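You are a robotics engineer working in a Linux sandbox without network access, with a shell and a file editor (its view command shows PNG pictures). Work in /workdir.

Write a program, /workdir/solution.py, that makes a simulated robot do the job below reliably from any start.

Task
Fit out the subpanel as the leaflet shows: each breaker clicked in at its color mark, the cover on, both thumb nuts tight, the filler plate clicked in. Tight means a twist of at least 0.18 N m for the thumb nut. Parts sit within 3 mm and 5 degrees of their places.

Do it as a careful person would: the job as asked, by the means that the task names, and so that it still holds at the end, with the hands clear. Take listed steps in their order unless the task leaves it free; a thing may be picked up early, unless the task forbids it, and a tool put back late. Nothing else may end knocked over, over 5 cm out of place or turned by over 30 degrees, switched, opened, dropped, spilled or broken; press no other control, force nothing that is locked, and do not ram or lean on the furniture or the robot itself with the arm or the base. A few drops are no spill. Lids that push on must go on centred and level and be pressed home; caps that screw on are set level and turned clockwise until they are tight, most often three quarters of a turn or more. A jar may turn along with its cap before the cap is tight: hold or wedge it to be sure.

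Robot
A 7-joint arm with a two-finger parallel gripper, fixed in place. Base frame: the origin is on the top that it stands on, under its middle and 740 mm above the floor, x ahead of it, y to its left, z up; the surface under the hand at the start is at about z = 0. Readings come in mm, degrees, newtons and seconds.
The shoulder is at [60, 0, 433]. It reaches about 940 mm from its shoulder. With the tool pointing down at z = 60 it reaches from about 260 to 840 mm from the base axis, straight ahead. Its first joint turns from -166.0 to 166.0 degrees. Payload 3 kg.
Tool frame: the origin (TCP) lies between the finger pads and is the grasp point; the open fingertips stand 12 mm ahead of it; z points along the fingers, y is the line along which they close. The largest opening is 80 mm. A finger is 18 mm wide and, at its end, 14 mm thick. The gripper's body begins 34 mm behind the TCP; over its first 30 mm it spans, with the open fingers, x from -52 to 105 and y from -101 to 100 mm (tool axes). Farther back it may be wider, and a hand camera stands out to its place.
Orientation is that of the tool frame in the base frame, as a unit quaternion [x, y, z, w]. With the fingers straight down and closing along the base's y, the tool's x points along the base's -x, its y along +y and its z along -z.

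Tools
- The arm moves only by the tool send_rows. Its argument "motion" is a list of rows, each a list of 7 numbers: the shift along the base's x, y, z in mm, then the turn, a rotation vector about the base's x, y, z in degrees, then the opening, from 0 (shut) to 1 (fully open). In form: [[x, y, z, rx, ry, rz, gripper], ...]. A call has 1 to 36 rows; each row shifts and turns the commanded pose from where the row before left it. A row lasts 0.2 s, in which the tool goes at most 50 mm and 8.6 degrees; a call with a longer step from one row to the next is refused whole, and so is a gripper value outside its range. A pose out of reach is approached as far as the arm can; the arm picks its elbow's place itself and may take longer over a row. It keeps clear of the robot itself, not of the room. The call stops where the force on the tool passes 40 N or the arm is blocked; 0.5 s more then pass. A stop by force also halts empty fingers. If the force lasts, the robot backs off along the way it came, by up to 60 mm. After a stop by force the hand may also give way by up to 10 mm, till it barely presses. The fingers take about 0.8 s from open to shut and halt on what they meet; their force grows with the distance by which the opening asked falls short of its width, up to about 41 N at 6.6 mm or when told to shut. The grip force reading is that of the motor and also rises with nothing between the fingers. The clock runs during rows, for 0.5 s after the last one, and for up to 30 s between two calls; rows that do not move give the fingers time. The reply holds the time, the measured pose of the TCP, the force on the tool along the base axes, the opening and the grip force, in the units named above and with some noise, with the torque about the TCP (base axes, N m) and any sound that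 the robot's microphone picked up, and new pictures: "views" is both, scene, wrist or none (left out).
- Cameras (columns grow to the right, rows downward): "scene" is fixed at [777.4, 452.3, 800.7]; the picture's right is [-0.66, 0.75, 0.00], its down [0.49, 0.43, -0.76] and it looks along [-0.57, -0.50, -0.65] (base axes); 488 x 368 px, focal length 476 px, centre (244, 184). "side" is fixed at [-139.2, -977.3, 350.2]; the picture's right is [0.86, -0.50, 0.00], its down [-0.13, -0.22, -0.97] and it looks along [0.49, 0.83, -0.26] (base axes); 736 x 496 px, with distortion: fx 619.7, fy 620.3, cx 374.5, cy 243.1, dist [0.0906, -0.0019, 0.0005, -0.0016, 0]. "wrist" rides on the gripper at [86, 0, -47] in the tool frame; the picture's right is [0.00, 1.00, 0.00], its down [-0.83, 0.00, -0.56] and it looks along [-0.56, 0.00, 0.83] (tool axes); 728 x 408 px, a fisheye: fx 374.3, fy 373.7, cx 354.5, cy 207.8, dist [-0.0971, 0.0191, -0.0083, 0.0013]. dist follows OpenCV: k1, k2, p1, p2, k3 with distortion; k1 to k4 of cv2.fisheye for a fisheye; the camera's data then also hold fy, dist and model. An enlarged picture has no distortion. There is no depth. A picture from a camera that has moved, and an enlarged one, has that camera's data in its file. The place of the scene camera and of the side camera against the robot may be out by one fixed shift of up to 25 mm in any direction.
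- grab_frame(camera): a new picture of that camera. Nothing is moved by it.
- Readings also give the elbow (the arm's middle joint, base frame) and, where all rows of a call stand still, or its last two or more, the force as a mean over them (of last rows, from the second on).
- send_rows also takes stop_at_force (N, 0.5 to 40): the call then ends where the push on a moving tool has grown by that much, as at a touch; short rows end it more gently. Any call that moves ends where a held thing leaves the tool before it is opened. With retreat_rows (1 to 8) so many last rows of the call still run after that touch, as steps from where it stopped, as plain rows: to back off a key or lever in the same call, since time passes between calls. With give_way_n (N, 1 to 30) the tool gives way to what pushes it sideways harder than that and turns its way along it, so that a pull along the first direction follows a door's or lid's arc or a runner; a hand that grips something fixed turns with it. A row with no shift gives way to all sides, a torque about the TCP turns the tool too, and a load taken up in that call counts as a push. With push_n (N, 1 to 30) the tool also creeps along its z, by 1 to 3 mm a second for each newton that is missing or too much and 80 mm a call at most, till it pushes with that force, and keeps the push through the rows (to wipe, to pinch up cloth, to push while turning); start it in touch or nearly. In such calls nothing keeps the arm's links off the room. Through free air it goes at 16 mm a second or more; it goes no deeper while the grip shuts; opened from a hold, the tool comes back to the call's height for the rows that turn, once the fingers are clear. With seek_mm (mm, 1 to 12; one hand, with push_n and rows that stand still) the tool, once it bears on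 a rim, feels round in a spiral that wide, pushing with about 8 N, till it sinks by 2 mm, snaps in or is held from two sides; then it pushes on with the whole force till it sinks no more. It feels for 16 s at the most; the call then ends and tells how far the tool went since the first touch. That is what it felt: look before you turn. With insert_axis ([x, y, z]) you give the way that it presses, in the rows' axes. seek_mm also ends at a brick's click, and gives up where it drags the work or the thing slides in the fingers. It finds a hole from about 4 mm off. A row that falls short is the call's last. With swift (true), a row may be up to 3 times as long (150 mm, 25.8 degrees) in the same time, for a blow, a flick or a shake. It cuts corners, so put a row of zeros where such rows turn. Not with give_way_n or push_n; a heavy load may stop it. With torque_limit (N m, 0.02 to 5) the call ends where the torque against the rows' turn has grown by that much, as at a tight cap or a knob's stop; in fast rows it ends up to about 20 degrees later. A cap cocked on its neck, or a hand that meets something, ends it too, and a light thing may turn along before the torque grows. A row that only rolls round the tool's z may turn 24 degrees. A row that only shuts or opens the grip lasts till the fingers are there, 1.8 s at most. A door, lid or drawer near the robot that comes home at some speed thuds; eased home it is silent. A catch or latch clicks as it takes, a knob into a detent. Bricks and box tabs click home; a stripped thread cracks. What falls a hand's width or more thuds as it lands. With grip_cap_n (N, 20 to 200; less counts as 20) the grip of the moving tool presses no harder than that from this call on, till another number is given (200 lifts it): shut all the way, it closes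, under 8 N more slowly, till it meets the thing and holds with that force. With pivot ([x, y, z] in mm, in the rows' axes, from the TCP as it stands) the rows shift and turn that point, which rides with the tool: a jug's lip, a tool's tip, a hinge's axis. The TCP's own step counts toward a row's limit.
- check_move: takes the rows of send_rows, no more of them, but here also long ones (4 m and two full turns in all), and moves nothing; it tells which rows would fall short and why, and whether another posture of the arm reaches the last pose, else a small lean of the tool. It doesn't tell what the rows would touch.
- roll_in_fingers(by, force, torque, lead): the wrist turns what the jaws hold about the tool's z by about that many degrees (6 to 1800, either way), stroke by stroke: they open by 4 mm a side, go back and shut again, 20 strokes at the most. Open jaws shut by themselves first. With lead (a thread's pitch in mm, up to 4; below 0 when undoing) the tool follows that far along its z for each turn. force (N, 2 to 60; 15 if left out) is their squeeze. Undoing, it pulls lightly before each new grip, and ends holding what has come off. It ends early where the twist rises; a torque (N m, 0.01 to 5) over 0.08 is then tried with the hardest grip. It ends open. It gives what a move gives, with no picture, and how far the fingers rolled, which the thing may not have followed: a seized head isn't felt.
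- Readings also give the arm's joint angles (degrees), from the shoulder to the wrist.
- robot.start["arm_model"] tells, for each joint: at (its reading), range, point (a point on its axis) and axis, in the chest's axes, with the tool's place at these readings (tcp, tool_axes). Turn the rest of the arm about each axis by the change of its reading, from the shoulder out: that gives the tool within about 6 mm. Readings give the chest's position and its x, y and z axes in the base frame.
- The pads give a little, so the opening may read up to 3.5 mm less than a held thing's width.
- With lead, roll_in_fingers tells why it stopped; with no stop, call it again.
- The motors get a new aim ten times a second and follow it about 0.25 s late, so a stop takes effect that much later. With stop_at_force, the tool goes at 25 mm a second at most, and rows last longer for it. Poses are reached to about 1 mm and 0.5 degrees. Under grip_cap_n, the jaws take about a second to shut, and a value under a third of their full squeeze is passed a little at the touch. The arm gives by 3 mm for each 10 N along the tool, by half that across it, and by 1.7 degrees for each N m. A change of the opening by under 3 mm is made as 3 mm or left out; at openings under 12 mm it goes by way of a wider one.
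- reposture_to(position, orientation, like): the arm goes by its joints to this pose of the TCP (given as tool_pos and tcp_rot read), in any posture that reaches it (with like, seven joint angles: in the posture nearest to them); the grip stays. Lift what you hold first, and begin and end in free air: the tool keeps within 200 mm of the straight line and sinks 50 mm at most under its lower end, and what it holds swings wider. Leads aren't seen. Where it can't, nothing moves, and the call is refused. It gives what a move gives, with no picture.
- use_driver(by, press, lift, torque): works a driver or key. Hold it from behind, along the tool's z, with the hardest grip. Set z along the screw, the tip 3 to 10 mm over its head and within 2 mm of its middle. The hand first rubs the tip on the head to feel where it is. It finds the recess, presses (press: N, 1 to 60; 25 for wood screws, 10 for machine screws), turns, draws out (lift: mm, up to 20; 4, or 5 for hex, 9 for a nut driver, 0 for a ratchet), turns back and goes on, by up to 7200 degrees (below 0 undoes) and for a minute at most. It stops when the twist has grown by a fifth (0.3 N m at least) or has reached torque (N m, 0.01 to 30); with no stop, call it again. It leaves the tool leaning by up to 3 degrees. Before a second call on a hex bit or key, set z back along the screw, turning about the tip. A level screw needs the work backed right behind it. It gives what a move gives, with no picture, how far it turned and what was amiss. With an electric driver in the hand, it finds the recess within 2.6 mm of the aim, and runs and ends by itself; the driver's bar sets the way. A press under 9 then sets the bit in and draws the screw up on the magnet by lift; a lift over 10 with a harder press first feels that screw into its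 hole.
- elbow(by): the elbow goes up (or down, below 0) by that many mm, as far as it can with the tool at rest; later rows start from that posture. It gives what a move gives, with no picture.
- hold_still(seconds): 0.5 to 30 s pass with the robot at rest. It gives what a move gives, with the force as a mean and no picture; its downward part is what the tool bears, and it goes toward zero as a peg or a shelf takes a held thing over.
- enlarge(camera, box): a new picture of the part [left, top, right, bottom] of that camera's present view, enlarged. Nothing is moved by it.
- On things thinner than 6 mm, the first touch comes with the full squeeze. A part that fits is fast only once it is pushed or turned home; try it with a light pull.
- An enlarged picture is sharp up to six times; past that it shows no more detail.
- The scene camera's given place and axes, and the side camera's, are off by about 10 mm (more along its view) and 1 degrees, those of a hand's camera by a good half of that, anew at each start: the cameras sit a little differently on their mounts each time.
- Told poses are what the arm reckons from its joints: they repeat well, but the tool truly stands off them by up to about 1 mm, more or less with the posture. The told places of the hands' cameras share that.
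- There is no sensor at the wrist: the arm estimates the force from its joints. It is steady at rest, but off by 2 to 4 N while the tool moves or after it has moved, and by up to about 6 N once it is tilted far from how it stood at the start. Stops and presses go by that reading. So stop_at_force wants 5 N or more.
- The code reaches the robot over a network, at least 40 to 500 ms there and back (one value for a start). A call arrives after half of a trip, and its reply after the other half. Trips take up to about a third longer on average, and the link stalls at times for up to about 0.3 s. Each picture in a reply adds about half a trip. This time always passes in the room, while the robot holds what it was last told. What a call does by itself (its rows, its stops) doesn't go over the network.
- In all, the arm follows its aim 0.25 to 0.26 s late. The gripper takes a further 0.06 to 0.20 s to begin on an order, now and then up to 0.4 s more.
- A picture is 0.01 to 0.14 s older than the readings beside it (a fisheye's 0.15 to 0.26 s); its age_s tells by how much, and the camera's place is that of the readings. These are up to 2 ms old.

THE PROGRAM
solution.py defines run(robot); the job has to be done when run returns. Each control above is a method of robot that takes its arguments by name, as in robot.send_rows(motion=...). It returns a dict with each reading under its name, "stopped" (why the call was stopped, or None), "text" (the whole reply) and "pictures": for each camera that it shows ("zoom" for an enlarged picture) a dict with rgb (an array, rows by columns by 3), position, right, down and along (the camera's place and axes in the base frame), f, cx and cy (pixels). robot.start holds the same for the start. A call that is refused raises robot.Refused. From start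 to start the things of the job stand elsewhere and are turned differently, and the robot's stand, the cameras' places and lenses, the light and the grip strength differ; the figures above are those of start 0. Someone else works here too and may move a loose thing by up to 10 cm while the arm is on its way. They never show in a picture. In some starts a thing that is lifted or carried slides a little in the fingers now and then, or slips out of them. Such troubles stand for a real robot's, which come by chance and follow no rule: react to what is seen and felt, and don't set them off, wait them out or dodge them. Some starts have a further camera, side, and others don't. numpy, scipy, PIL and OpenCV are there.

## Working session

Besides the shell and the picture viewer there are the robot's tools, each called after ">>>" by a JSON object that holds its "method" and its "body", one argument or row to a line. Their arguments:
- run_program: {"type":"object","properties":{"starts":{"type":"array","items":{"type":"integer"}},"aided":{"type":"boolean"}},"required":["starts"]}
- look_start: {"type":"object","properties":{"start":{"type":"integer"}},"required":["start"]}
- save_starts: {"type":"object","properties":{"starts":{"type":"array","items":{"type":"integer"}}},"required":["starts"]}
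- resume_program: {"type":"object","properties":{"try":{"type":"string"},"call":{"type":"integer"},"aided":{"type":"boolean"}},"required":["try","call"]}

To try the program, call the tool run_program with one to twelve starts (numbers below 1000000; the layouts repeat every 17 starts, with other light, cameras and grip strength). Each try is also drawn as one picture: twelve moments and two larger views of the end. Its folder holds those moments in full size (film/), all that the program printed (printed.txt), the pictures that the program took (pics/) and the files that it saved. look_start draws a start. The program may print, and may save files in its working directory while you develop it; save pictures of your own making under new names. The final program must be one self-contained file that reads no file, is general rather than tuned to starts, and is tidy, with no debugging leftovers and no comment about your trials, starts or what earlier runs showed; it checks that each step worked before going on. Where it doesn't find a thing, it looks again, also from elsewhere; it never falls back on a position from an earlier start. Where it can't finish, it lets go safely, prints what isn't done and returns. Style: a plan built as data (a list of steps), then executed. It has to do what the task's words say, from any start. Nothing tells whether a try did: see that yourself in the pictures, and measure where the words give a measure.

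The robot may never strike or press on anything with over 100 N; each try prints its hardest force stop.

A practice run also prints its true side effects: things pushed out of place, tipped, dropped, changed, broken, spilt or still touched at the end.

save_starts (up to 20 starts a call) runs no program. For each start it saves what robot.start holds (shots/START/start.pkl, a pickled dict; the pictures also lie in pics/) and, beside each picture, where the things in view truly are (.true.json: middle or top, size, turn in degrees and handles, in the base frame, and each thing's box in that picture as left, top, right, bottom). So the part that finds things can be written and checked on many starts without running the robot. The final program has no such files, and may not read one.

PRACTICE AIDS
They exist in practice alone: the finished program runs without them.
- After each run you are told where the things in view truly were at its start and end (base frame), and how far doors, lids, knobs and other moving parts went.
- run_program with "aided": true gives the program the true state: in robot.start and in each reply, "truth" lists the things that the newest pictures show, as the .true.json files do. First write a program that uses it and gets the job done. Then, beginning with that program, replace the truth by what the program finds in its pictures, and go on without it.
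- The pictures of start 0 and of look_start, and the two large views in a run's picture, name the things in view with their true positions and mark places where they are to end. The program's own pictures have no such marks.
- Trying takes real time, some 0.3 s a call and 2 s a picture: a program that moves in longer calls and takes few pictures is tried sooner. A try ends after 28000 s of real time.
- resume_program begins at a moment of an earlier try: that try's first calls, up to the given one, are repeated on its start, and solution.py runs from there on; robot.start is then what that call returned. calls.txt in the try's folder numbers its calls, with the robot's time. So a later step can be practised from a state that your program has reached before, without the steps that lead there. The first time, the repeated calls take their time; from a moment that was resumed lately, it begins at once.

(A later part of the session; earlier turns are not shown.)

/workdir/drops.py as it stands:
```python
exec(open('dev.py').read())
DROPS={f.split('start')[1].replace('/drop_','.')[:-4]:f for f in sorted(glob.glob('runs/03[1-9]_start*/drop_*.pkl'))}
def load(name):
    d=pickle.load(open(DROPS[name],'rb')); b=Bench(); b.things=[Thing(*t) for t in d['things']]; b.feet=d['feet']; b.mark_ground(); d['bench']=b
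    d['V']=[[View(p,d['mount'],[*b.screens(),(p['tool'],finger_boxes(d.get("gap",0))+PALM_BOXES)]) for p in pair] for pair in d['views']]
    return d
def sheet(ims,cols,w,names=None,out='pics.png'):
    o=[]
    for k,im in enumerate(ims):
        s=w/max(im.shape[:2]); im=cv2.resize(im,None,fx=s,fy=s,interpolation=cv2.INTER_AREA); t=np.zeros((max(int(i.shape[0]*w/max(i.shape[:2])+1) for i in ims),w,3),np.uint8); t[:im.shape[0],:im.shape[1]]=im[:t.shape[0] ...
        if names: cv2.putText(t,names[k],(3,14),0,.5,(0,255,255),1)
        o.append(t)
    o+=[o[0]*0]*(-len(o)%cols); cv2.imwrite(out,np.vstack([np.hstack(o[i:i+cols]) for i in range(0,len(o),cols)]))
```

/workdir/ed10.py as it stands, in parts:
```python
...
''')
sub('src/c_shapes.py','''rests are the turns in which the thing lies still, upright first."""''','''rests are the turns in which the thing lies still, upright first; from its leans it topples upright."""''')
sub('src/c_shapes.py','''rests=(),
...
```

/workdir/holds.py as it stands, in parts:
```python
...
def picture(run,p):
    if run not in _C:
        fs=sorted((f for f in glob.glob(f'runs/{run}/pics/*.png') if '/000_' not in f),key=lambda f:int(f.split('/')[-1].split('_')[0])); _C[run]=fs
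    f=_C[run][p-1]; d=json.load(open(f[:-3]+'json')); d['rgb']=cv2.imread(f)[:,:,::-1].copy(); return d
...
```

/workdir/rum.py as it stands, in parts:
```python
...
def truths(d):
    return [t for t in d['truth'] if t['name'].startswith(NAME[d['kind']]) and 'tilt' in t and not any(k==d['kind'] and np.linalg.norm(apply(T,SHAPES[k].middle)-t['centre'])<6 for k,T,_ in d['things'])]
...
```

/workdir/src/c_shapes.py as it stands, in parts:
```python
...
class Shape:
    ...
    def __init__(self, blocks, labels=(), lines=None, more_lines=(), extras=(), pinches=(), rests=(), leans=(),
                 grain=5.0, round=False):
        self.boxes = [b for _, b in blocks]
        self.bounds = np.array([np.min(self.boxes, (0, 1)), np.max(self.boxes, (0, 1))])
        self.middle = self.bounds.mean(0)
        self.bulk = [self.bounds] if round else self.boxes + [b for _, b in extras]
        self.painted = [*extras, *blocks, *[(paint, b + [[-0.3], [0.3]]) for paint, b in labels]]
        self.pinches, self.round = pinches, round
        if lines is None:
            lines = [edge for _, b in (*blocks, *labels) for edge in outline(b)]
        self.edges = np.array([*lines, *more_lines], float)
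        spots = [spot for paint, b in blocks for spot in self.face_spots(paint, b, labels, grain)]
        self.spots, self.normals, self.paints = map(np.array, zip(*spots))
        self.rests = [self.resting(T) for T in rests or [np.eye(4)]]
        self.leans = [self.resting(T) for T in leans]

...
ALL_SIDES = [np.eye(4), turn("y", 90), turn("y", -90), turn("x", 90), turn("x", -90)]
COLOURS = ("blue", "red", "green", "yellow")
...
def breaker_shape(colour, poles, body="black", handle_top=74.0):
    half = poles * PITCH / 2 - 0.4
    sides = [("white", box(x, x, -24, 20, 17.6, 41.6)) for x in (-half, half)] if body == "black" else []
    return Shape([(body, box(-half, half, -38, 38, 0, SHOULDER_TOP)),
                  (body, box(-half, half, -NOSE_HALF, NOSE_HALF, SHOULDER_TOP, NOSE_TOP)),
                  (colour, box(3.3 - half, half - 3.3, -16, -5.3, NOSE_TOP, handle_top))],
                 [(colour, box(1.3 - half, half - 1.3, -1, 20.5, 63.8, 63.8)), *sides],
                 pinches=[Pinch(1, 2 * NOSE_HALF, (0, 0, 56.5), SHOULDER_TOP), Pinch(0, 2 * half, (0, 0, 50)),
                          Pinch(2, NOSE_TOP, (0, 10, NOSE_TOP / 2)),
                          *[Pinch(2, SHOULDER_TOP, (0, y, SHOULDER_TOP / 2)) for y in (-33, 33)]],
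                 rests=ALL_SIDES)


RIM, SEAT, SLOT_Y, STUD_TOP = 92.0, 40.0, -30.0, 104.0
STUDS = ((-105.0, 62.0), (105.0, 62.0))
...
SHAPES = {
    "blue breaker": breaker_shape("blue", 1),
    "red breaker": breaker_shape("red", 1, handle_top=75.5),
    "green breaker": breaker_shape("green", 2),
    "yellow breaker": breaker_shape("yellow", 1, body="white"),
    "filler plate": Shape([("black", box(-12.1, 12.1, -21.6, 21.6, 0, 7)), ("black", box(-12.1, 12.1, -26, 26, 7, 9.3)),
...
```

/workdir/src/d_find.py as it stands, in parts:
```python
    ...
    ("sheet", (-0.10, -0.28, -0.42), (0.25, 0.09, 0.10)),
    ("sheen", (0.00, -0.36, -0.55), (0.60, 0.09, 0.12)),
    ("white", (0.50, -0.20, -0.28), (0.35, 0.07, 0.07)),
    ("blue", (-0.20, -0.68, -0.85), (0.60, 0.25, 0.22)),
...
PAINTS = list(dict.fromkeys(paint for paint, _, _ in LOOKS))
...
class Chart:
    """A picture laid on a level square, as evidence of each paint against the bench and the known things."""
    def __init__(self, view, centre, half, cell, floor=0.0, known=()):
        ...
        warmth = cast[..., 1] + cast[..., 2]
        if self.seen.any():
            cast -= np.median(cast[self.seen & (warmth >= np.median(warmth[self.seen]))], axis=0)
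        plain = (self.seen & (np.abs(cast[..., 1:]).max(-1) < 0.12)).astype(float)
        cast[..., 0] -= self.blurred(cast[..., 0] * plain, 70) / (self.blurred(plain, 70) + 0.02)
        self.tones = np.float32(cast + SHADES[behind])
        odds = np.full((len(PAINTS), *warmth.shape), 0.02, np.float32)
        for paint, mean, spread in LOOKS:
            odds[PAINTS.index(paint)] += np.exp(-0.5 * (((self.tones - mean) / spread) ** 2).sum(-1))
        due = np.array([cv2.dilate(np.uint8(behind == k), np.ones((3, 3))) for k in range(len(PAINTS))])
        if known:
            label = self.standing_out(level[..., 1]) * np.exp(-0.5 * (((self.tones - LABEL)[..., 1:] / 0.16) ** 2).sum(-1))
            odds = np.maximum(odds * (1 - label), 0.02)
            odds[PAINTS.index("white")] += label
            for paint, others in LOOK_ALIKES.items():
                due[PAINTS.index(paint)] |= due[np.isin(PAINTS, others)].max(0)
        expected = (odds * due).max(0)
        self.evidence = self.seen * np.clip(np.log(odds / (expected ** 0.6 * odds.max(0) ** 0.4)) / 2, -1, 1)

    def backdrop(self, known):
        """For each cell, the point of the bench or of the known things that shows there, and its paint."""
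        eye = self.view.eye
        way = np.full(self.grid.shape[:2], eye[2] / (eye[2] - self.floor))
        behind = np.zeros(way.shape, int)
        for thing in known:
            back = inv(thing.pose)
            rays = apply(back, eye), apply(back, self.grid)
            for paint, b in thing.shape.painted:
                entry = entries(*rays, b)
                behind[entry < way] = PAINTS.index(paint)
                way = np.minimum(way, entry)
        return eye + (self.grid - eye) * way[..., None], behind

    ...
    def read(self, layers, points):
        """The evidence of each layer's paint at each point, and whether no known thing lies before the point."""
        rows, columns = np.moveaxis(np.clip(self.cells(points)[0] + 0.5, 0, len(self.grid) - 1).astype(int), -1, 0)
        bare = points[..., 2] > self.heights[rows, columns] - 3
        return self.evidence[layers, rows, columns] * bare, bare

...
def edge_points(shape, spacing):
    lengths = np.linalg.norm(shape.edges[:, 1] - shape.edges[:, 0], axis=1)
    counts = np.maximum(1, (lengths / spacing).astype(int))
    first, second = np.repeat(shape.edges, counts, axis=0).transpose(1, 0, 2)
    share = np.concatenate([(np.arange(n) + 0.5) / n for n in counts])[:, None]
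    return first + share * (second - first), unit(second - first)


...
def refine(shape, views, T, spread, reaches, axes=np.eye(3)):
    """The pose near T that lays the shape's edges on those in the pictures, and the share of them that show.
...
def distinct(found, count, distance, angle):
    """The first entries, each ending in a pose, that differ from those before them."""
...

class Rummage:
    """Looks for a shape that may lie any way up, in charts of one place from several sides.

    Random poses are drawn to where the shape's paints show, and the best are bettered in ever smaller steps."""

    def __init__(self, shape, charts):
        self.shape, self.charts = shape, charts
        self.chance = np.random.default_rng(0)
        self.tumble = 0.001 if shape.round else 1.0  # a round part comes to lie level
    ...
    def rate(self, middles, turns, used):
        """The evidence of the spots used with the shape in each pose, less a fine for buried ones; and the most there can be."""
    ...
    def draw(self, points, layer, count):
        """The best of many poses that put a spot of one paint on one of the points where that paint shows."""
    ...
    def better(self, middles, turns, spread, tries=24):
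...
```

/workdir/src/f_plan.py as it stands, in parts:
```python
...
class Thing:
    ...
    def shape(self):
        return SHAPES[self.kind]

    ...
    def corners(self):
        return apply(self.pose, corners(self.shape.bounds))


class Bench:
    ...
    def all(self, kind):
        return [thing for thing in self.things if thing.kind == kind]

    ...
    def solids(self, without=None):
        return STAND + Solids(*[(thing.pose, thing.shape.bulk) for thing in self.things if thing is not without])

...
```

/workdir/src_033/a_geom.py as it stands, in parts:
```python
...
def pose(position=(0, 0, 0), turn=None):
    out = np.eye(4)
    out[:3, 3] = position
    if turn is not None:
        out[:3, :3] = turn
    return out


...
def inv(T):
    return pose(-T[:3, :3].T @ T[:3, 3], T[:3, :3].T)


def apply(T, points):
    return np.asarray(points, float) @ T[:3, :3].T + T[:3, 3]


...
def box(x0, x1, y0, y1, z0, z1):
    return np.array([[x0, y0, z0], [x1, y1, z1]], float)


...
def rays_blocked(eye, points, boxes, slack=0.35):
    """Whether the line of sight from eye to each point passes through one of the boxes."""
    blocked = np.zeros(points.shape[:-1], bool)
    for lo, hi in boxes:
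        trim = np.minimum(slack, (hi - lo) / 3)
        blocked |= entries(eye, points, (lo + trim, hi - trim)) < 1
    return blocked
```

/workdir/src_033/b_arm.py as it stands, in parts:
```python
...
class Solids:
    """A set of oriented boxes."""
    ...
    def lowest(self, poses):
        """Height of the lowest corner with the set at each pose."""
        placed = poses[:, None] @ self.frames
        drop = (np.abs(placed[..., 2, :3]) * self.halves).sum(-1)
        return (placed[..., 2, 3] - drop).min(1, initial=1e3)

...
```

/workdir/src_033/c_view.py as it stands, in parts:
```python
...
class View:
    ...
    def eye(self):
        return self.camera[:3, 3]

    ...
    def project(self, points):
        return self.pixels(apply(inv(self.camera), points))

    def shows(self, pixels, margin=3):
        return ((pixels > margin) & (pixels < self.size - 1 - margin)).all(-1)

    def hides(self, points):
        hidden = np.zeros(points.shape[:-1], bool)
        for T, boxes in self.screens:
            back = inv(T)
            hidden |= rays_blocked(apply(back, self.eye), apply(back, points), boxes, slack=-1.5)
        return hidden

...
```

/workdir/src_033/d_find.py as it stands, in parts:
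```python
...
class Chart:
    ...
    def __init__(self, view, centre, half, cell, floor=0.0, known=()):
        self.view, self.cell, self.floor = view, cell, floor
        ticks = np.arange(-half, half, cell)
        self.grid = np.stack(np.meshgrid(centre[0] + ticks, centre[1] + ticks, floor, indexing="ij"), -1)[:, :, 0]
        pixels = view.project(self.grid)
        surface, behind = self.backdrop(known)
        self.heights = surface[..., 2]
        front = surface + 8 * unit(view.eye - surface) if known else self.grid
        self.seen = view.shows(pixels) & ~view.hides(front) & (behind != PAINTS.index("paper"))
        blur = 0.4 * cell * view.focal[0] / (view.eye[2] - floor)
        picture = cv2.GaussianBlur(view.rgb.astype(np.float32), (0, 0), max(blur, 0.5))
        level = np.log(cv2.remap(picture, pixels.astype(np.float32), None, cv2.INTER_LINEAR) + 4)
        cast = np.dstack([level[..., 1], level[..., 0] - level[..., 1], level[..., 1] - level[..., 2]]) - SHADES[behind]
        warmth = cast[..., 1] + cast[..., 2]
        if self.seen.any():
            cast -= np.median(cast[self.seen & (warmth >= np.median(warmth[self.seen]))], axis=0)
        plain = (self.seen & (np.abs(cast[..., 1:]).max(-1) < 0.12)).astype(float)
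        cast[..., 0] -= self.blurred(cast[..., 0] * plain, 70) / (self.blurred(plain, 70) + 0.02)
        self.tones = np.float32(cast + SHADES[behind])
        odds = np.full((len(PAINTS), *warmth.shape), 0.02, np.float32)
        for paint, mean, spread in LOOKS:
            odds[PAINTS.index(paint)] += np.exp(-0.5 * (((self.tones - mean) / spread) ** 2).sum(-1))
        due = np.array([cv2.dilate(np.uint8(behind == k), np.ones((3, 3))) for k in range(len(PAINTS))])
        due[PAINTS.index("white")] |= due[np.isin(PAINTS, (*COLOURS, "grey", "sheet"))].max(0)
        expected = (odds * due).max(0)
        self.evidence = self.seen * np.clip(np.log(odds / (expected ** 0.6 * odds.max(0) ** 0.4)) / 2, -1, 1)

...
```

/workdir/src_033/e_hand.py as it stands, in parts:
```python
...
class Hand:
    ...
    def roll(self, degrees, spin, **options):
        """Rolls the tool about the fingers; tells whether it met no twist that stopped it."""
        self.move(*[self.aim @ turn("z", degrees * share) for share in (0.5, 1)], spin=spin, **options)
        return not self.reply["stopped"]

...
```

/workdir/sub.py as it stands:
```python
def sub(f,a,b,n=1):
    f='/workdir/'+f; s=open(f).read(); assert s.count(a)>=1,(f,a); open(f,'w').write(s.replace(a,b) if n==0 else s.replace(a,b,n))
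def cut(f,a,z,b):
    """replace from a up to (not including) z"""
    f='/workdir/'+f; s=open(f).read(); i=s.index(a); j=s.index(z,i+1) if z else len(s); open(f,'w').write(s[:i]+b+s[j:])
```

View /workdir/pics.png

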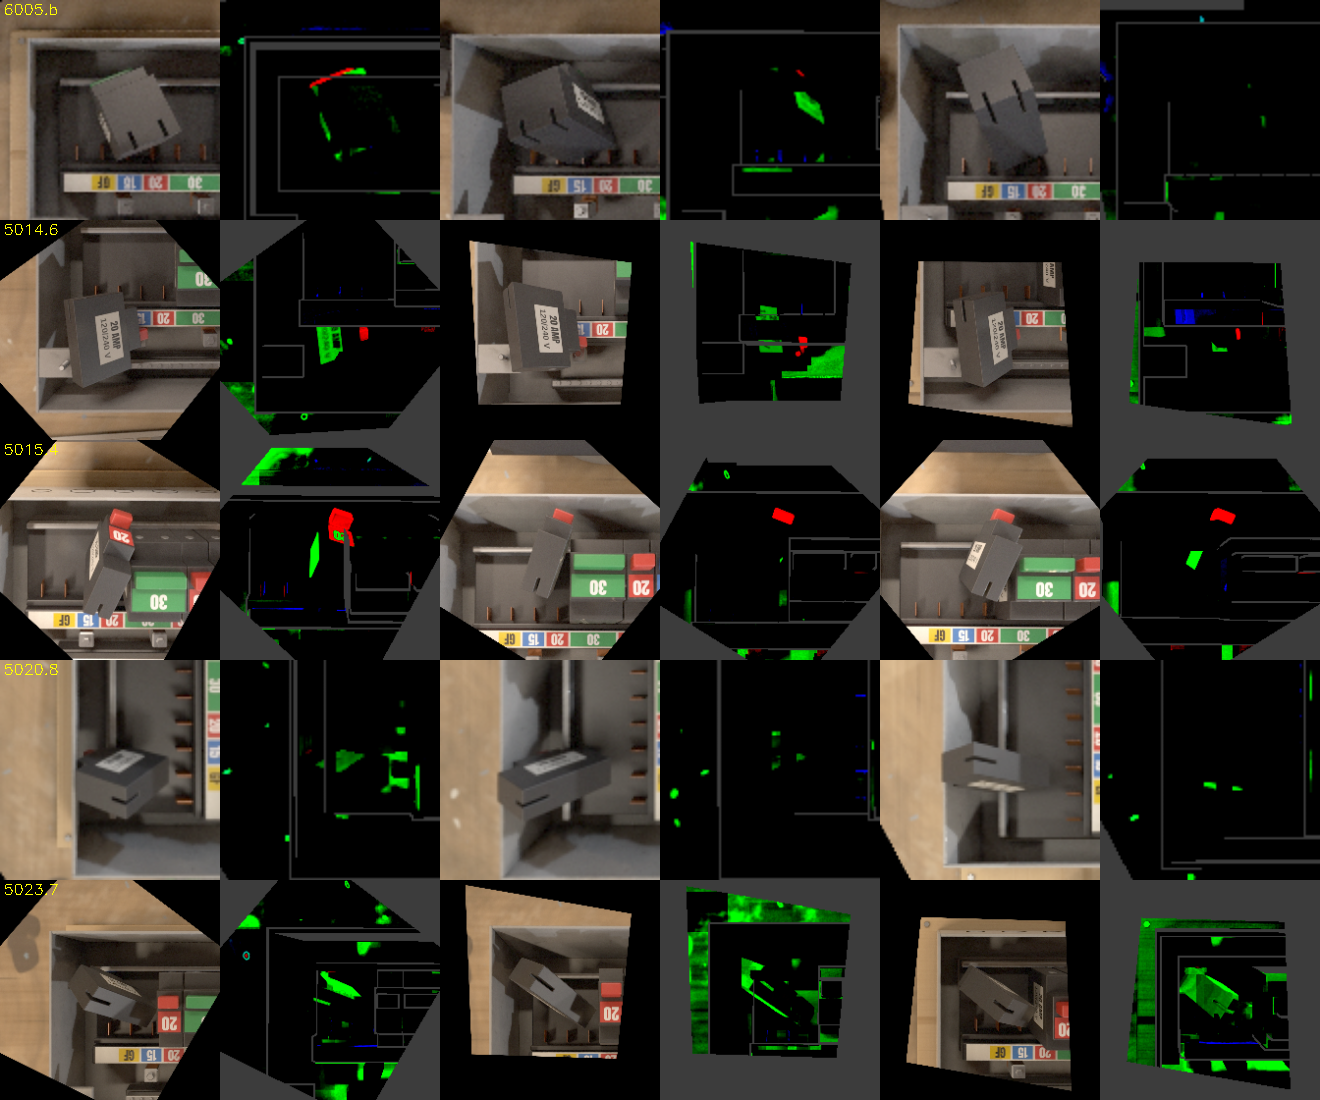

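```bash
cd /workdir && cp /tmp/d_find_old.py src/d_find.py && cat > ed13.py <<'E'
from sub import sub,cut
f='src/d_find.py'
sub(f,'''    ("white", (0.50''','''    ("sheen", (0.00, -0.36, -0.55), (0.60, 0.09, 0.12)),
    ("white", (0.50''')
sub(f,'''        due[PAINTS.index("white")] |= due[np.isin(PAINTS, (*COLOURS, "grey", "sheet"))].max(0)
''','''        for paint, others in LOOK_ALIKES.items():
            due[PAINTS.index(paint)] |= due[np.isin(PAINTS, others)].max(0)
        odds[PAINTS.index("sheen")] *= due[PAINTS.index("sheen")]
''')
sub(f,'''WORTH = ''','''# Paints that are no surprise where one of the others is due: by print, by the light of a window or by shade.
LOOK_ALIKES = {"white": (*COLOURS, "grey", "sheet"), "sheen": ("black", "grey"), "black": ("grey",)}
WORTH = ''')
sub(f,'''class Rummage:''','''def quadrangles(view):
    """The corners of the bright four-sided patches in a picture."""
    brightness = view.smooth.mean(-1)
    for level in np.geomspace(25, 210, 14):
        for contour in cv2.findContours(np.uint8(brightness > level), cv2.RETR_LIST, cv2.CHAIN_APPROX_SIMPLE)[0]:
            hull = cv2.convexHull(contour)
            area = cv2.contourArea(hull)
            if area > 200 and -cv2.contourArea(contour, True) > 0.7 * area:
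                quad = cv2.approxPolyN(hull, 4).reshape(-1, 2)
                if len(quad) == 4 and cv2.contourArea(quad) < 1.15 * area:
                    yield quad.astype(float)


def sticker_poses(shape, view):
    """The poses in which one of the shape's stickers would make a bright patch of an enlarged picture."""
    lens = np.c_[np.diag([*view.focal, 0])[:, :2], [*view.centre, 1]]
    for quad, sticker, first in product(quadrangles(view), shape.stickers, range(4)):
        _, turns, places, misses = cv2.solvePnPGeneric(sticker, np.roll(quad, first, 0), lens, None, flags=cv2.SOLVEPNP_IPPE)
        for spin, place, miss in zip(turns, places, misses):
            if miss < 0.02 * np.ptp(quad, axis=0).max():
                yield view.camera @ pose(place.ravel(), cv2.Rodrigues(spin)[0])


class Rummage:''')
E
PYTHONPATH=. python3 ed13.py && python3 - <<'E'
from sub import sub
f='src/c_shapes.py'
sub(f,'''        self.pinches, self.round = pinches, round
''','''        self.pinches, self.round, self.stickers = pinches, round, stickers
''')
sub(f,'''                 grain=5.0, round=False):''','''                 stickers=(), grain=5.0, round=False):''')
sub(f,'''                 rests=ALL_SIDES)


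RIM''','''                 stickers=[corners(b)[[0, 1, 3, 2]][::int(np.sign(b[0, 0]))] for _, b in sides], rests=ALL_SIDES)


RIM''')
E
cat > q1.py <<'E'
exec(open('rum.py').read().split("if __name__")[0])
for n in sys.argv[1:]:
    d=load(n); sh=SHAPES[d['kind']]; P=d['bench'].all('panel')[0].pose
    t=min(truths(d),key=lambda t:np.linalg.norm(apply(inv(P),t['centre'])[:2])); o=[]
    for p in d['V']:
        t0=time.process_time(); Ts=list(sticker_poses(sh,p[0])); nq=len(list(quadrangles(p[0])))
        e=[(round(np.linalg.norm(apply(T,sh.middle)-t['centre'])),round(np.degrees(np.arccos(T[2,2]))-t['tilt']),int((apply(inv(T),p[0].eye)[0])>0)) for T in Ts]
        o.append((nq,len(Ts),min(e,key=lambda x:x[0]+abs(x[1]),default=None)))
    print(n,o,f'{time.process_time()-t0:.2f}')
E
python3 q1.py 6005.b 5014.6 5015.4 5020.8 5023.7 5021.6 5012.3 5009.2 5008.2 5002.2
```

```text
6005.b [(98, 568, (13, 2, 0)), (115, 684, (9, 0, 0)), (100, 592, (84, 17, 0))] 0.27
5014.6 [(82, 380, (1, 0, 0)), (61, 244, (1, 0, 0)), (55, 388, (1, 0, 0))] 0.20
5015.4 [(119, 488, (2, 1, 1)), (115, 488, (58, 13, 0)), (135, 540, (1, 0, 1))] 0.33
5020.8 [(77, 376, (3, 1, 1)), (91, 504, (12, -2, 1)), (84, 300, (3, -1, 0))] 0.22
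5023.7 [(86, 416, (2, -1, 0)), (53, 232, (3, 0, 0)), (55, 248, (1, -3, 1))] 0.16
5021.6 [(84, 548, (21, -3, 1)), (112, 752, (21, -4, 1)), (100, 752, (8, 0, 0))] 0.30
5012.3 [(82, 300, (5, 1, 0)), (92, 524, (2, 1, 0)), (68, 212, (7, 0, 1))] 0.19
5009.2 [(106, 688, (14, -2, 0)), (115, 544, (72, 3, 1)), (102, 620, (2, -1, 1))] 0.26
5008.2 [(87, 508, (2, 0, 0)), (85, 564, (3, 0, 0)), (92, 392, (2, -1, 0))] 0.24
5002.2 [(98, 596, (78, 26, 1)), (114, 816, (81, 6, 1)), (141, 864, (41, 22, 0))] 0.32
```

```bash
cd /workdir && cat > q2.py <<'E'
exec(open('rum.py').read().split("if __name__")[0])
for n in sys.argv[1:]:
    d=load(n); sh=SHAPES[d['kind']]; P=d['bench'].all('panel')[0].pose
    t=min(truths(d),key=lambda t:np.linalg.norm(apply(inv(P),t['centre'])[:2]))
    h=d['half']; C=[Chart(p[0],d['point'],h+40,h/90,d['point'][2],d['bench'].things) for p in d['V']]; R=Rummage(sh,C)
    reg=d['point']*[1,1,0]+box(-h,h,-h,h,0,150)
    Ts=np.array([T for c in C for T in sticker_poses(sh,c.view)]).reshape(-1,4,4); M=Ts[:,:3,:3]@sh.middle+Ts[:,:3,3]
    ok=((M>reg[0])&(M<reg[1])).all(1); Ts,M=Ts[ok],M[ok]
    gap=Solids((np.eye(4),sh.boxes)).gap(Ts,d['bench'].solids()); ok=gap>-10; n0=len(Ts); Ts,M=Ts[ok],M[ok]
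    ev=R.rate(M,Ts[:,:3,:3],np.s_[:])[0]; o=np.argsort(-ev)
    D=distinct([(ev[k],Ts[k]) for k in o],100,5,10)
    res=[]
    for e,T in D[:14]:
        T,s=refine(sh,[c.view for c in C],T,[4]*3+[4]*3,(5,2.5,1.5,1)); e,m=R.rate(apply(T,[sh.middle]),T[None,:3,:3],np.s_[:])
        good=np.linalg.norm(apply(T,sh.middle)-t['centre'])<4 and abs(np.degrees(np.arccos(T[2,2]))-t['tilt'])<5
        res.append(f'{"*" if good else ""}{e[0]/m[0]*100:.0f}/{s*100:.0f}')
    print(n,n0,len(Ts),len(D),' '.join(res),flush=True)
E
export OMP_NUM_THREADS=1 OPENBLAS_NUM_THREADS=1; python3 q2.py 6005.a 6005.b 5014.3 5014.4 5014.6 5015.1 5015.2 5015.4 5020.7 5020.8 & python3 q2.py 5023.5 5023.7 5021.5 5021.6 5012.3 5012.4 5009.2 5008.2 5002.2; wait
```

```text
6005.a 263 46 34 1/26 -0/26 -0/23 -2/27 -7/23 -7/21 -7/21 -7/23 -8/23 -7/22 -18/24 -18/32 -16/21 -17/21
5023.5 805 191 100 -18/25 -16/19 *-26/37 *-27/33 *-26/36 *-26/36 *-26/37 -34/21 -36/19 -33/22 -34/19 -37/20 -31/20 *-27/33
6005.b 419 115 87 -28/21 -34/25 -35/22 -34/24 -39/23 -41/24 -35/21 -46/20 -32/14 -50/38 -39/17 -51/20 -43/20 -42/16
5023.7 235 114 74 -9/32 -5/32 -12/30 -17/16 -20/11 -16/26 -15/25 -22/22 -18/26 -20/21 -22/24 -17/28 -21/20 *-34/44
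5014.3 415 165 94 -6/19 -9/16 -13/19 -23/19 -21/34 -32/19 -21/34 -37/32 -36/32 -33/27 -21/34 -34/23 -27/14 -21/34
5021.5 662 144 100 -16/20 -21/18 -26/19 -17/26 -27/21 -26/20 -28/21 -24/22 -36/24 -30/21 -36/25 -26/23 -27/18 -27/22
5014.4 156 128 35 -7/30 -3/33 -8/28 -10/30 *-14/40 *-21/38 -29/29 -25/25 -19/22 -18/22 -25/26 -24/31 -37/15 -31/25
5021.6 647 110 98 -13/16 *-18/32 -11/18 -25/21 -31/19 -31/19 -27/22 -31/22 -34/17 -32/20 *-26/34 -30/15 -34/19 -30/14
5014.6 244 182 53 -4/50 -4/54 -22/40 -24/39 -46/17 -55/29 -48/20 -27/13 -35/15 -55/28 -54/25 -54/24 *-46/42 *-46/43
5012.3 339 138 87 *-8/42 -20/17 -26/17 *-8/42 -24/16 *-8/42 -27/15 -17/21 *-8/42 *-8/42 *-27/33 *-27/33 -46/19 -43/5
5015.1 576 85 63 *6/35 *6/35 *5/36 *-4/32 *-4/31 -2/20 -28/21 -20/20 -45/19 -38/16 -46/26 -52/24 -37/17 -45/23
5012.4 161 54 25 -16/31 -13/35 -11/34 -11/30 -14/29 -21/21 -30/15 -26/29 -27/13 -26/19 -27/18 -27/14 -28/20 -43/11
5015.2 173 64 30 *-3/40 *-5/47 *-5/47 *-3/40 -27/29 -27/37 -25/27 -26/37 *-4/40 -36/28 -41/27 -49/25 -49/25 -49/25
5009.2 523 90 67 -23/14 -24/17 -28/25 *-32/41 *-28/42 -41/20 -38/24 *-32/41 *-30/42 *-32/41 -32/14 -37/25 *-32/29 -39/21
5015.4 361 186 100 *0/39 *0/39 *-0/39 *-7/33 -8/10 -11/46 -10/51 -8/16 -9/14 *-7/33 -12/11 *-7/33 -36/21 -15/45
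5008.2 297 235 100 -7/27 -3/21 -3/19 -5/18 *-11/29 -14/17 *-11/29 *-11/29 -23/19 -19/16 -27/20 -34/31 *-11/29 -42/20
5020.7 340 128 99 -12/12 -14/21 -13/23 -11/11 *-26/31 -16/19 -13/21 *-22/28 -29/18 -30/22 -30/16 -26/19 -33/18 -26/15
5002.2 596 170 100 -25/22 -20/24 -15/26 -24/23 -19/12 -27/25 -20/12 -34/37 -30/36 -30/24 -36/24 -23/11 -43/16 -43/17
5020.8 326 115 96 -17/18 -18/19 -10/24 -9/21 *-22/30 -31/22 *-27/34 *-27/33 *-22/30 -35/19 -36/18 *-22/30 *-27/33 -32/19<string>:78: RuntimeWarning: divide by zero encountered in log
<string>:78: RuntimeWarning: divide by zero encountered in log
```

```bash
cd /workdir && python3 - <<'E'
from sub import sub
f='src/d_find.py'
sub(f,'''    ("sheen", (0.00, -0.36, -0.55), (0.60, 0.09, 0.12)),
''','')
sub(f,'''        odds[PAINTS.index("sheen")] *= due[PAINTS.index("sheen")]
''','''        odds[PAINTS.index("black")] += due[PAINTS.index("black")] * self.likeness(*SHEEN)
''')
sub(f,'''np.exp(-0.5 * (((self.tones - mean) / spread) ** 2).sum(-1))
''','''self.likeness(mean, spread)
''')
sub(f,'''    def backdrop(self''','''    def likeness(self, mean, spread):
        return np.exp(-0.5 * (((self.tones - mean) / spread) ** 2).sum(-1))

    def backdrop(self''')
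sub(f,'''# Paints that are no surprise where one of the others is due: by print, by the light of a window or by shade.
LOOK_ALIKES = {"white": (*COLOURS, "grey", "sheet"), "sheen": ("black", "grey"), "black": ("grey",)}
''','''SHEEN = (-0.10, -0.36, -0.55), (0.60, 0.09, 0.12)  # black in the light of a window
# Paints that are no surprise where one of the others is due, be it by print or by shade.
LOOK_ALIKES = {"white": (*COLOURS, "grey", "sheet"), "black": ("grey",)}
''')
E
cat > q3.py <<'E'
exec(open('rum.py').read().split("if __name__")[0])
out={}
for n in sys.argv[2:]:
    d=load(n); sh=SHAPES[d['kind']]; P=d['bench'].all('panel')[0].pose
    h=d['half']; C=[Chart(p[0],d['point'],h+40,h/90,d['point'][2],d['bench'].things) for p in d['V']]; R=Rummage(sh,C)
    reg=d['point']*[1,1,0]+box(-h,h,-h,h,0,150); room=d['bench'].solids(); body=Solids((np.eye(4),sh.boxes)); views=[c.view for c in C]
    Ts=np.array([T for c in C for T in sticker_poses(sh,c.view)]).reshape(-1,4,4); M=Ts[:,:3,:3]@sh.middle+Ts[:,:3,3]
    ok=((M>reg[0])&(M<reg[1])).all(1); Ts,M=Ts[ok],M[ok]
    ok=body.gap(Ts,room)>-12 if len(Ts) else ok[:0]; Ts,M=Ts[ok],M[ok]
    cand=[]
    if len(Ts):
        ev=R.rate(M,Ts[:,:3,:3],np.s_[:])[0]; o=np.argsort(-ev)
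        cand+=[('s',k,T) for k,(e,T) in enumerate(distinct([(ev[k],Ts[k]) for k in o],20,5,10))]
    points=R.chance.uniform(*reg,(200000,3)); layers=np.unique(R.layers)
    middles, turns = map(np.concatenate, zip(*[R.draw(points, layer, 60 // len(layers)) for layer in layers]))
    for spread in np.geomspace(1, 0.08, 36): middles, turns = R.better(middles, turns, spread)
    cand+=[('p',k,T) for k,(T,) in enumerate(distinct([[pose(m,r)@pose(-sh.middle)] for m,r in zip(middles,turns)],10,3,10))]
    res=[]; E=edge_points(sh,4)[0]
    for src,k,T in cand:
        T,s=refine(sh,views,T,[4]*3+[4]*3,(5,2.5,1.5,1)); e,m=R.rate(apply(T,[sh.middle]),T[None,:3,:3],np.s_[:])
        t=min(truths(d),key=lambda t:np.linalg.norm(apply(T,sh.middle)-t['centre']))
        err=np.linalg.norm(apply(T,sh.middle)-t['centre']),abs(np.degrees(np.arccos(T[2,2]))-t['tilt'])
        W=apply(T,E); vis=np.mean([(v.shows(v.project(W),8)&~v.hides(W))[~rays_blocked(apply(inv(T),v.eye),E,sh.boxes)].mean() for v in views])
        res.append(dict(src=src,k=k,T=T,sup=s,ev=e[0],share=e[0]/m[0],err=err,vis=vis,gap=body.gap(T[None],room)[0],low=body.lowest(T[None])[0]))
    out[n]=res
pickle.dump(out,open(sys.argv[1],'wb'))
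E
cat > cases.txt <<'E'
5000.1 5002.1 5002.2 5002.3 5003.1 5003.2 5005.1 5008.1 5008.2 5008.3 5009.1 5009.2 5011.2 5011.3 5012.3 5012.4 5014.1 5014.2 5014.3 5014.4 5014.5 5014.6 5014.7 5014.8 5015.1 5015.2 5015.3 5015.4 5015.5 5015.6 5018.1 5018.2 5020.7 5020.8 5020.9 5020.10 5021.1 5021.2 5021.5 5021.6 5023.1 5023.2 5023.5 5023.7 6005.a 6005.b
E
export OMP_NUM_THREADS=1 OPENBLAS_NUM_THREADS=1; time (python3 q3.py /tmp/qa.pkl $(cut -d' ' -f1-23 cases.txt) & python3 q3.py /tmp/qb.pkl $(cut -d' ' -f24- cases.txt); wait)
cat > q4.py <<'E'
import pickle,numpy as np,sys
D={**pickle.load(open('/tmp/qa.pkl','rb')),**pickle.load(open('/tmp/qb.pkl','rb'))}
good=lambda r:r['err'][0]<4.5 and r['err'][1]<5
f=lambda r:'-' if r is None else f"{r['src']}{r['k']:<2d} sh{r['share']*100:3.0f} su{r['sup']*100:3.0f} v{r['vis']*100:3.0f} g{r['gap']:3.0f}"
def score(r): return (r['sup']-0.15)*r['vis']+0.3*r['share']+0.01*min(0,r['gap']+3)
for n,R in D.items():
    g=max([r for r in R if good(r)],key=score,default=None); b=max([r for r in R if not good(r) and (r['err'][0]>8 or r['err'][1]>8)],key=score,default=None)
    print(f'{n:8s}','OK ' if g and (not b or score(g)>score(b)) else 'BAD',f(g),f'{score(g):.2f}' if g else '','|',f(b),f'{score(b):.2f} e{b["err"][0]:.0f}' if b else '')
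E
python3 q4.py
```

```text
Traceback (most recent call last):
  File "/workdir/q3.py", line 7, in <module>
    Ts=np.array([T for c in C for T in sticker_poses(sh,c.view)]).reshape(-1,4,4); M=Ts[:,:3,:3]@sh.middle+Ts[:,:3,3]
                                       ~~~~~~~~~~~~~^^^^^^^^^^^
  File "<string>", line 239, in sticker_poses
  File "<string>", line 231, in quadrangles
cv2.error: OpenCV(4.12.0) /io/opencv/modules/imgproc/src/approx.cpp:987: error: (-215:Assertion failed) (curve.cols == 1 && curve.rows >= nsides) || (curve.rows == 1 && curve.cols >= nsides) in function 'approxPolyN'


real	5m37.366s
user	5m36.864s
sys	0m4.936s
Traceback (most recent call last):
  File "/workdir/q4.py", line 2, in <module>
    D={**pickle.load(open('/tmp/qa.pkl','rb')),**pickle.load(open('/tmp/qb.pkl','rb'))}
                                                             ~~~~^^^^^^^^^^^^^^^^^^^^
FileNotFoundError: [Errno 2] No such file or directory: '/tmp/qb.pkl'
```

```bash
cd /workdir && sed -i 's/if area > 200 and -cv2/if len(hull) > 4 and area > 200 and -cv2/' src/d_find.py && export OMP_NUM_THREADS=1 OPENBLAS_NUM_THREADS=1; time (python3 q3.py /tmp/qb.pkl $(cut -d' ' -f24-34 cases.txt) & python3 q3.py /tmp/qc.pkl $(cut -d' ' -f35- cases.txt); wait); sed -i "s|^D=.*|D={k:v for f in 'abc' for k,v in pickle.load(open(f'/tmp/q{f}.pkl','rb')).items()}|" q4.py; python3 q4.py
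```

```text
5000.1   OK  s6  sh 19 su 37 v100 g  0 0.28 | s18 sh  0 su 21 v100 g  1 0.06 e11
5002.1   OK  p2  sh 43 su 39 v 97 g -1 0.36 | s10 sh 14 su 26 v100 g  3 0.16 e9
5002.2   BAD -  | s14 sh-27 su 36 v 51 g  1 0.03 e162
5002.3   OK  s0  sh 17 su 46 v100 g 28 0.36 | s6  sh  5 su 28 v100 g 23 0.14 e5
5003.1   OK  s1  sh 13 su 47 v 89 g -0 0.33 | s6  sh  3 su 28 v 79 g -4 0.10 e8
5003.2   OK  s3  sh 18 su 47 v 73 g  0 0.29 | p3  sh  9 su 23 v 75 g  0 0.09 e11
5005.1   OK  s1  sh 34 su 31 v 96 g -6 0.22 | p3  sh 21 su 25 v 95 g -2 0.16 e12
5008.1   OK  s0  sh  8 su 31 v 91 g -3 0.17 | p4  sh -1 su 18 v100 g -1 0.03 e7
5008.2   OK  s7  sh  1 su 29 v 97 g -3 0.14 | s16 sh-27 su 31 v 93 g -5 0.05 e109
5008.3   OK  p2  sh 31 su 31 v 85 g -2 0.23 | s6  sh 15 su 24 v 87 g  9 0.12 e11
5009.1   OK  p0  sh 22 su 38 v 97 g -0 0.29 | s8  sh  2 su 21 v 98 g  2 0.06 e13
5009.2   OK  p3  sh  2 su 42 v100 g  1 0.28 | p6  sh  3 su 25 v 99 g -3 0.11 e6
5011.2   OK  s1  sh 13 su 36 v 88 g  2 0.23 | s11 sh  7 su 21 v 91 g -3 0.07 e9
5011.3   OK  p5  sh 12 su 35 v 88 g  0 0.21 | p8  sh 21 su 20 v 90 g  2 0.11 e15
5012.3   OK  s3  sh  7 su 42 v 95 g -2 0.28 | s11 sh-14 su 25 v100 g  2 0.06 e14
5012.4   BAD -  | s5  sh-14 su 29 v 67 g  2 0.06 e94
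5014.1   OK  s1  sh 35 su 30 v 99 g -1 0.26 | s15 sh 22 su 22 v100 g  4 0.14 e13
5014.2   OK  p1  sh 36 su 39 v 99 g  0 0.34 | s8  sh 23 su 24 v100 g  2 0.16 e10
5014.3   OK  s4  sh -2 su 26 v100 g -0 0.10 | s15 sh-23 su 32 v100 g  2 0.10 e106
5014.4   OK  s0  sh  0 su 40 v 72 g  1 0.18 | s9  sh -8 su 31 v 73 g  3 0.09 e8
5014.5   OK  s0  sh  7 su 36 v100 g  1 0.23 | s8  sh  5 su 26 v 98 g -5 0.10 e2
5014.6   OK  s2  sh -9 su 43 v100 g  2 0.25 | s0  sh -2 su 50 v 39 g 17 0.13 e86
5014.7   OK  s0  sh 38 su 31 v 99 g -1 0.27 | p1  sh 23 su 24 v 92 g -3 0.15 e6
5014.8   OK  s0  sh 39 su 47 v 98 g -2 0.43 | p7  sh 30 su 24 v 96 g -3 0.17 e10
5015.1   OK  s2  sh 14 su 36 v 89 g -2 0.23 | s7  sh  4 su 20 v 96 g  2 0.06 e10
5015.2   OK  s3  sh 10 su 47 v 99 g  1 0.35 | s7  sh-11 su 37 v 92 g 23 0.17 e53
5015.3   BAD -  | p3  sh 11 su 20 v 73 g -2 0.07 e8
5015.4   OK  s0  sh 22 su 39 v100 g  1 0.31 | s8  sh -8 su 51 v 37 g 16 0.11 e109
5015.5   OK  s13 sh 11 su 41 v 97 g  0 0.28 | s14 sh -2 su 20 v100 g -0 0.04 e24
5015.6   OK  s1  sh  5 su 44 v100 g  1 0.30 | s8  sh-14 su 27 v 84 g -2 0.06 e60
5018.1   OK  s8  sh  8 su 40 v 99 g -1 0.27 | p4  sh -0 su 18 v100 g -0 0.03 e5
5018.2   OK  p3  sh 14 su 46 v 99 g -1 0.36 | p6  sh  2 su 17 v100 g -3 0.03 e5
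5020.7   OK  s0  sh-13 su 31 v 96 g -2 0.12 | p1  sh -0 su 26 v 35 g 46 0.04 e296
5020.8   OK  s4  sh-14 su 34 v 97 g -2 0.14 | s6  sh-18 su 22 v100 g  5 0.02 e15
5020.9   BAD -  | s0  sh 51 su 30 v100 g 47 0.30 e170
5020.10  BAD -  | p3  sh 56 su 31 v100 g 46 0.33 e170
5021.1   OK  s3  sh 17 su 32 v100 g  1 0.22 | s4  sh 12 su 22 v100 g  4 0.11 e11
5021.2   OK  s11 sh 13 su 46 v100 g  0 0.35 | p7  sh  2 su 27 v100 g  2 0.12 e9
5021.5   OK  p0  sh -3 su 32 v 94 g -3 0.15 | p4  sh -3 su 20 v 95 g  0 0.04 e9
5021.6   OK  s0  sh -4 su 32 v 95 g -1 0.15 | s4  sh-11 su 22 v 99 g -0 0.03 e16
5023.1   OK  s1  sh 45 su 42 v 96 g -1 0.40 | p9  sh 28 su 21 v 98 g -2 0.14 e4
5023.2   OK  p1  sh 51 su 45 v 96 g  1 0.44 | s12 sh -8 su 35 v100 g  1 0.18 e10
5023.5   OK  s2  sh  2 su 37 v 96 g -0 0.21 | s12 sh-11 su 25 v 94 g -4 0.05 e11
5023.7   OK  s0  sh -2 su 44 v 97 g -1 0.28 | s10 sh -9 su 33 v100 g  4 0.15 e9
6005.a   BAD -  | p8  sh  0 su 32 v 67 g 11 0.11 e275
6005.b   BAD -  | s17 sh-13 su 38 v 99 g -1 0.19 e14
real	2m55.396s
user	5m28.113s
sys	0m4.526s
```

```bash
cd /workdir; ls; wc -l src/*.py; cat mk.sh; cat q3.py; cat q4.py
```

```text
around.py
around2.py
ba.py
c1.py
c2.py
c3.py
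cal.py
cases.txt
conft.py
crop.py
d5.py
dev.py
drops.py
e1.py
e2.py
e3.py
e4.py
e5.py
e6.py
ed1.py
ed10.py
ed11.py
ed12.py
ed13.py
ed2.py
ed3.py
ed4.py
ed5.py
ed6.py
ed7.py
ed8.py
ed9.py
edge.py
edge_0_1_2_3_4_5_6_7.txt
edge_8_9_10_11_12_13_14_15_16.txt
ev1.py
evm.py
ex.py
exp_base.py
exp_drop.py
exp_drop2.py
exp_hand.py
exp_nut.py
exp_press.py
exp_press2.py
f1.py
fake.py
fitdev.py
found.pkl
head.py
holds.py
holdset.pkl
holdt.py
id1.txt
id2.txt
idall.py
idt.png
idt.py
kin.py
layouts.pkl
lg.sh
lgd.sh
lib0.py
lint.py
mk.sh
mont.py
nl.py
nuts.py
opt.json
ortho.png
ortho.py
pant.py
pathpic.py
paths.py
paths.sh
pics
pics.png
pics.py
q1.py
q2.py
q3.py
q4.py
resc.py
rum.py
rum.sh
runs
s1.txt
s2.txt
sd.py
shots
sing.py
snaps.sh
solution.py
solution_030.py
src
src_025
src_030
src_031
src_032
src_033
start0
sub.py
t1.py
t10.py
t11.py
t12.py
t13.py
t14.py
t15.py
t16.py
t17.py
t18.py
t19.py
t2.py
t20.py
t21.py
t22.py
t3.py
t4.py
t5.py
t6.py
t7.py
t8.py
t9.py
tri.py
truth.py
v
wrap.py
x0.npy
   114 src/a_geom.py
   312 src/b_arm.py
   164 src/c_shapes.py
    60 src/c_view.py
   302 src/d_find.py
   150 src/e_hand.py
   389 src/f_plan.py
   298 src/g_look.py
   414 src/h_job.py
  2203 total
#!/bin/bash
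cat src/[a-h]_*.py $@ > solution.py
exec(open('rum.py').read().split("if __name__")[0])
out={}
for n in sys.argv[2:]:
    d=load(n); sh=SHAPES[d['kind']]; P=d['bench'].all('panel')[0].pose
    h=d['half']; C=[Chart(p[0],d['point'],h+40,h/90,d['point'][2],d['bench'].things) for p in d['V']]; R=Rummage(sh,C)
    reg=d['point']*[1,1,0]+box(-h,h,-h,h,0,150); room=d['bench'].solids(); body=Solids((np.eye(4),sh.boxes)); views=[c.view for c in C]
    Ts=np.array([T for c in C for T in sticker_poses(sh,c.view)]).reshape(-1,4,4); M=Ts[:,:3,:3]@sh.middle+Ts[:,:3,3]
    ok=((M>reg[0])&(M<reg[1])).all(1); Ts,M=Ts[ok],M[ok]
    ok=body.gap(Ts,room)>-12 if len(Ts) else ok[:0]; Ts,M=Ts[ok],M[ok]
    cand=[]
    if len(Ts):
        ev=R.rate(M,Ts[:,:3,:3],np.s_[:])[0]; o=np.argsort(-ev)
        cand+=[('s',k,T) for k,(e,T) in enumerate(distinct([(ev[k],Ts[k]) for k in o],20,5,10))]
    points=R.chance.uniform(*reg,(200000,3)); layers=np.unique(R.layers)
    middles, turns = map(np.concatenate, zip(*[R.draw(points, layer, 60 // len(layers)) for layer in layers]))
    for spread in np.geomspace(1, 0.08, 36): middles, turns = R.better(middles, turns, spread)
    cand+=[('p',k,T) for k,(T,) in enumerate(distinct([[pose(m,r)@pose(-sh.middle)] for m,r in zip(middles,turns)],10,3,10))]
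    res=[]; E=edge_points(sh,4)[0]
    for src,k,T in cand:
        T,s=refine(sh,views,T,[4]*3+[4]*3,(5,2.5,1.5,1)); e,m=R.rate(apply(T,[sh.middle]),T[None,:3,:3],np.s_[:])
        t=min(truths(d),key=lambda t:np.linalg.norm(apply(T,sh.middle)-t['centre']))
        err=np.linalg.norm(apply(T,sh.middle)-t['centre']),abs(np.degrees(np.arccos(T[2,2]))-t['tilt'])
        W=apply(T,E); vis=np.mean([(v.shows(v.project(W),8)&~v.hides(W))[~rays_blocked(apply(inv(T),v.eye),E,sh.boxes)].mean() for v in views])
        res.append(dict(src=src,k=k,T=T,sup=s,ev=e[0],share=e[0]/m[0],err=err,vis=vis,gap=body.gap(T[None],room)[0],low=body.lowest(T[None])[0]))
    out[n]=res
pickle.dump(out,open(sys.argv[1],'wb'))
import pickle,numpy as np,sys
D={k:v for f in 'abc' for k,v in pickle.load(open(f'/tmp/q{f}.pkl','rb')).items()}
good=lambda r:r['err'][0]<4.5 and r['err'][1]<5
f=lambda r:'-' if r is None else f"{r['src']}{r['k']:<2d} sh{r['share']*100:3.0f} su{r['sup']*100:3.0f} v{r['vis']*100:3.0f} g{r['gap']:3.0f}"
def score(r): return (r['sup']-0.15)*r['vis']+0.3*r['share']+0.01*min(0,r['gap']+3)
for n,R in D.items():
    g=max([r for r in R if good(r)],key=score,default=None); b=max([r for r in R if not good(r) and (r['err'][0]>8 or r['err'][1]>8)],key=score,default=None)
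    print(f'{n:8s}','OK ' if g and (not b or score(g)>score(b)) else 'BAD',f(g),f'{score(g):.2f}' if g else '','|',f(b),f'{score(b):.2f} e{b["err"][0]:.0f}' if b else '')
```

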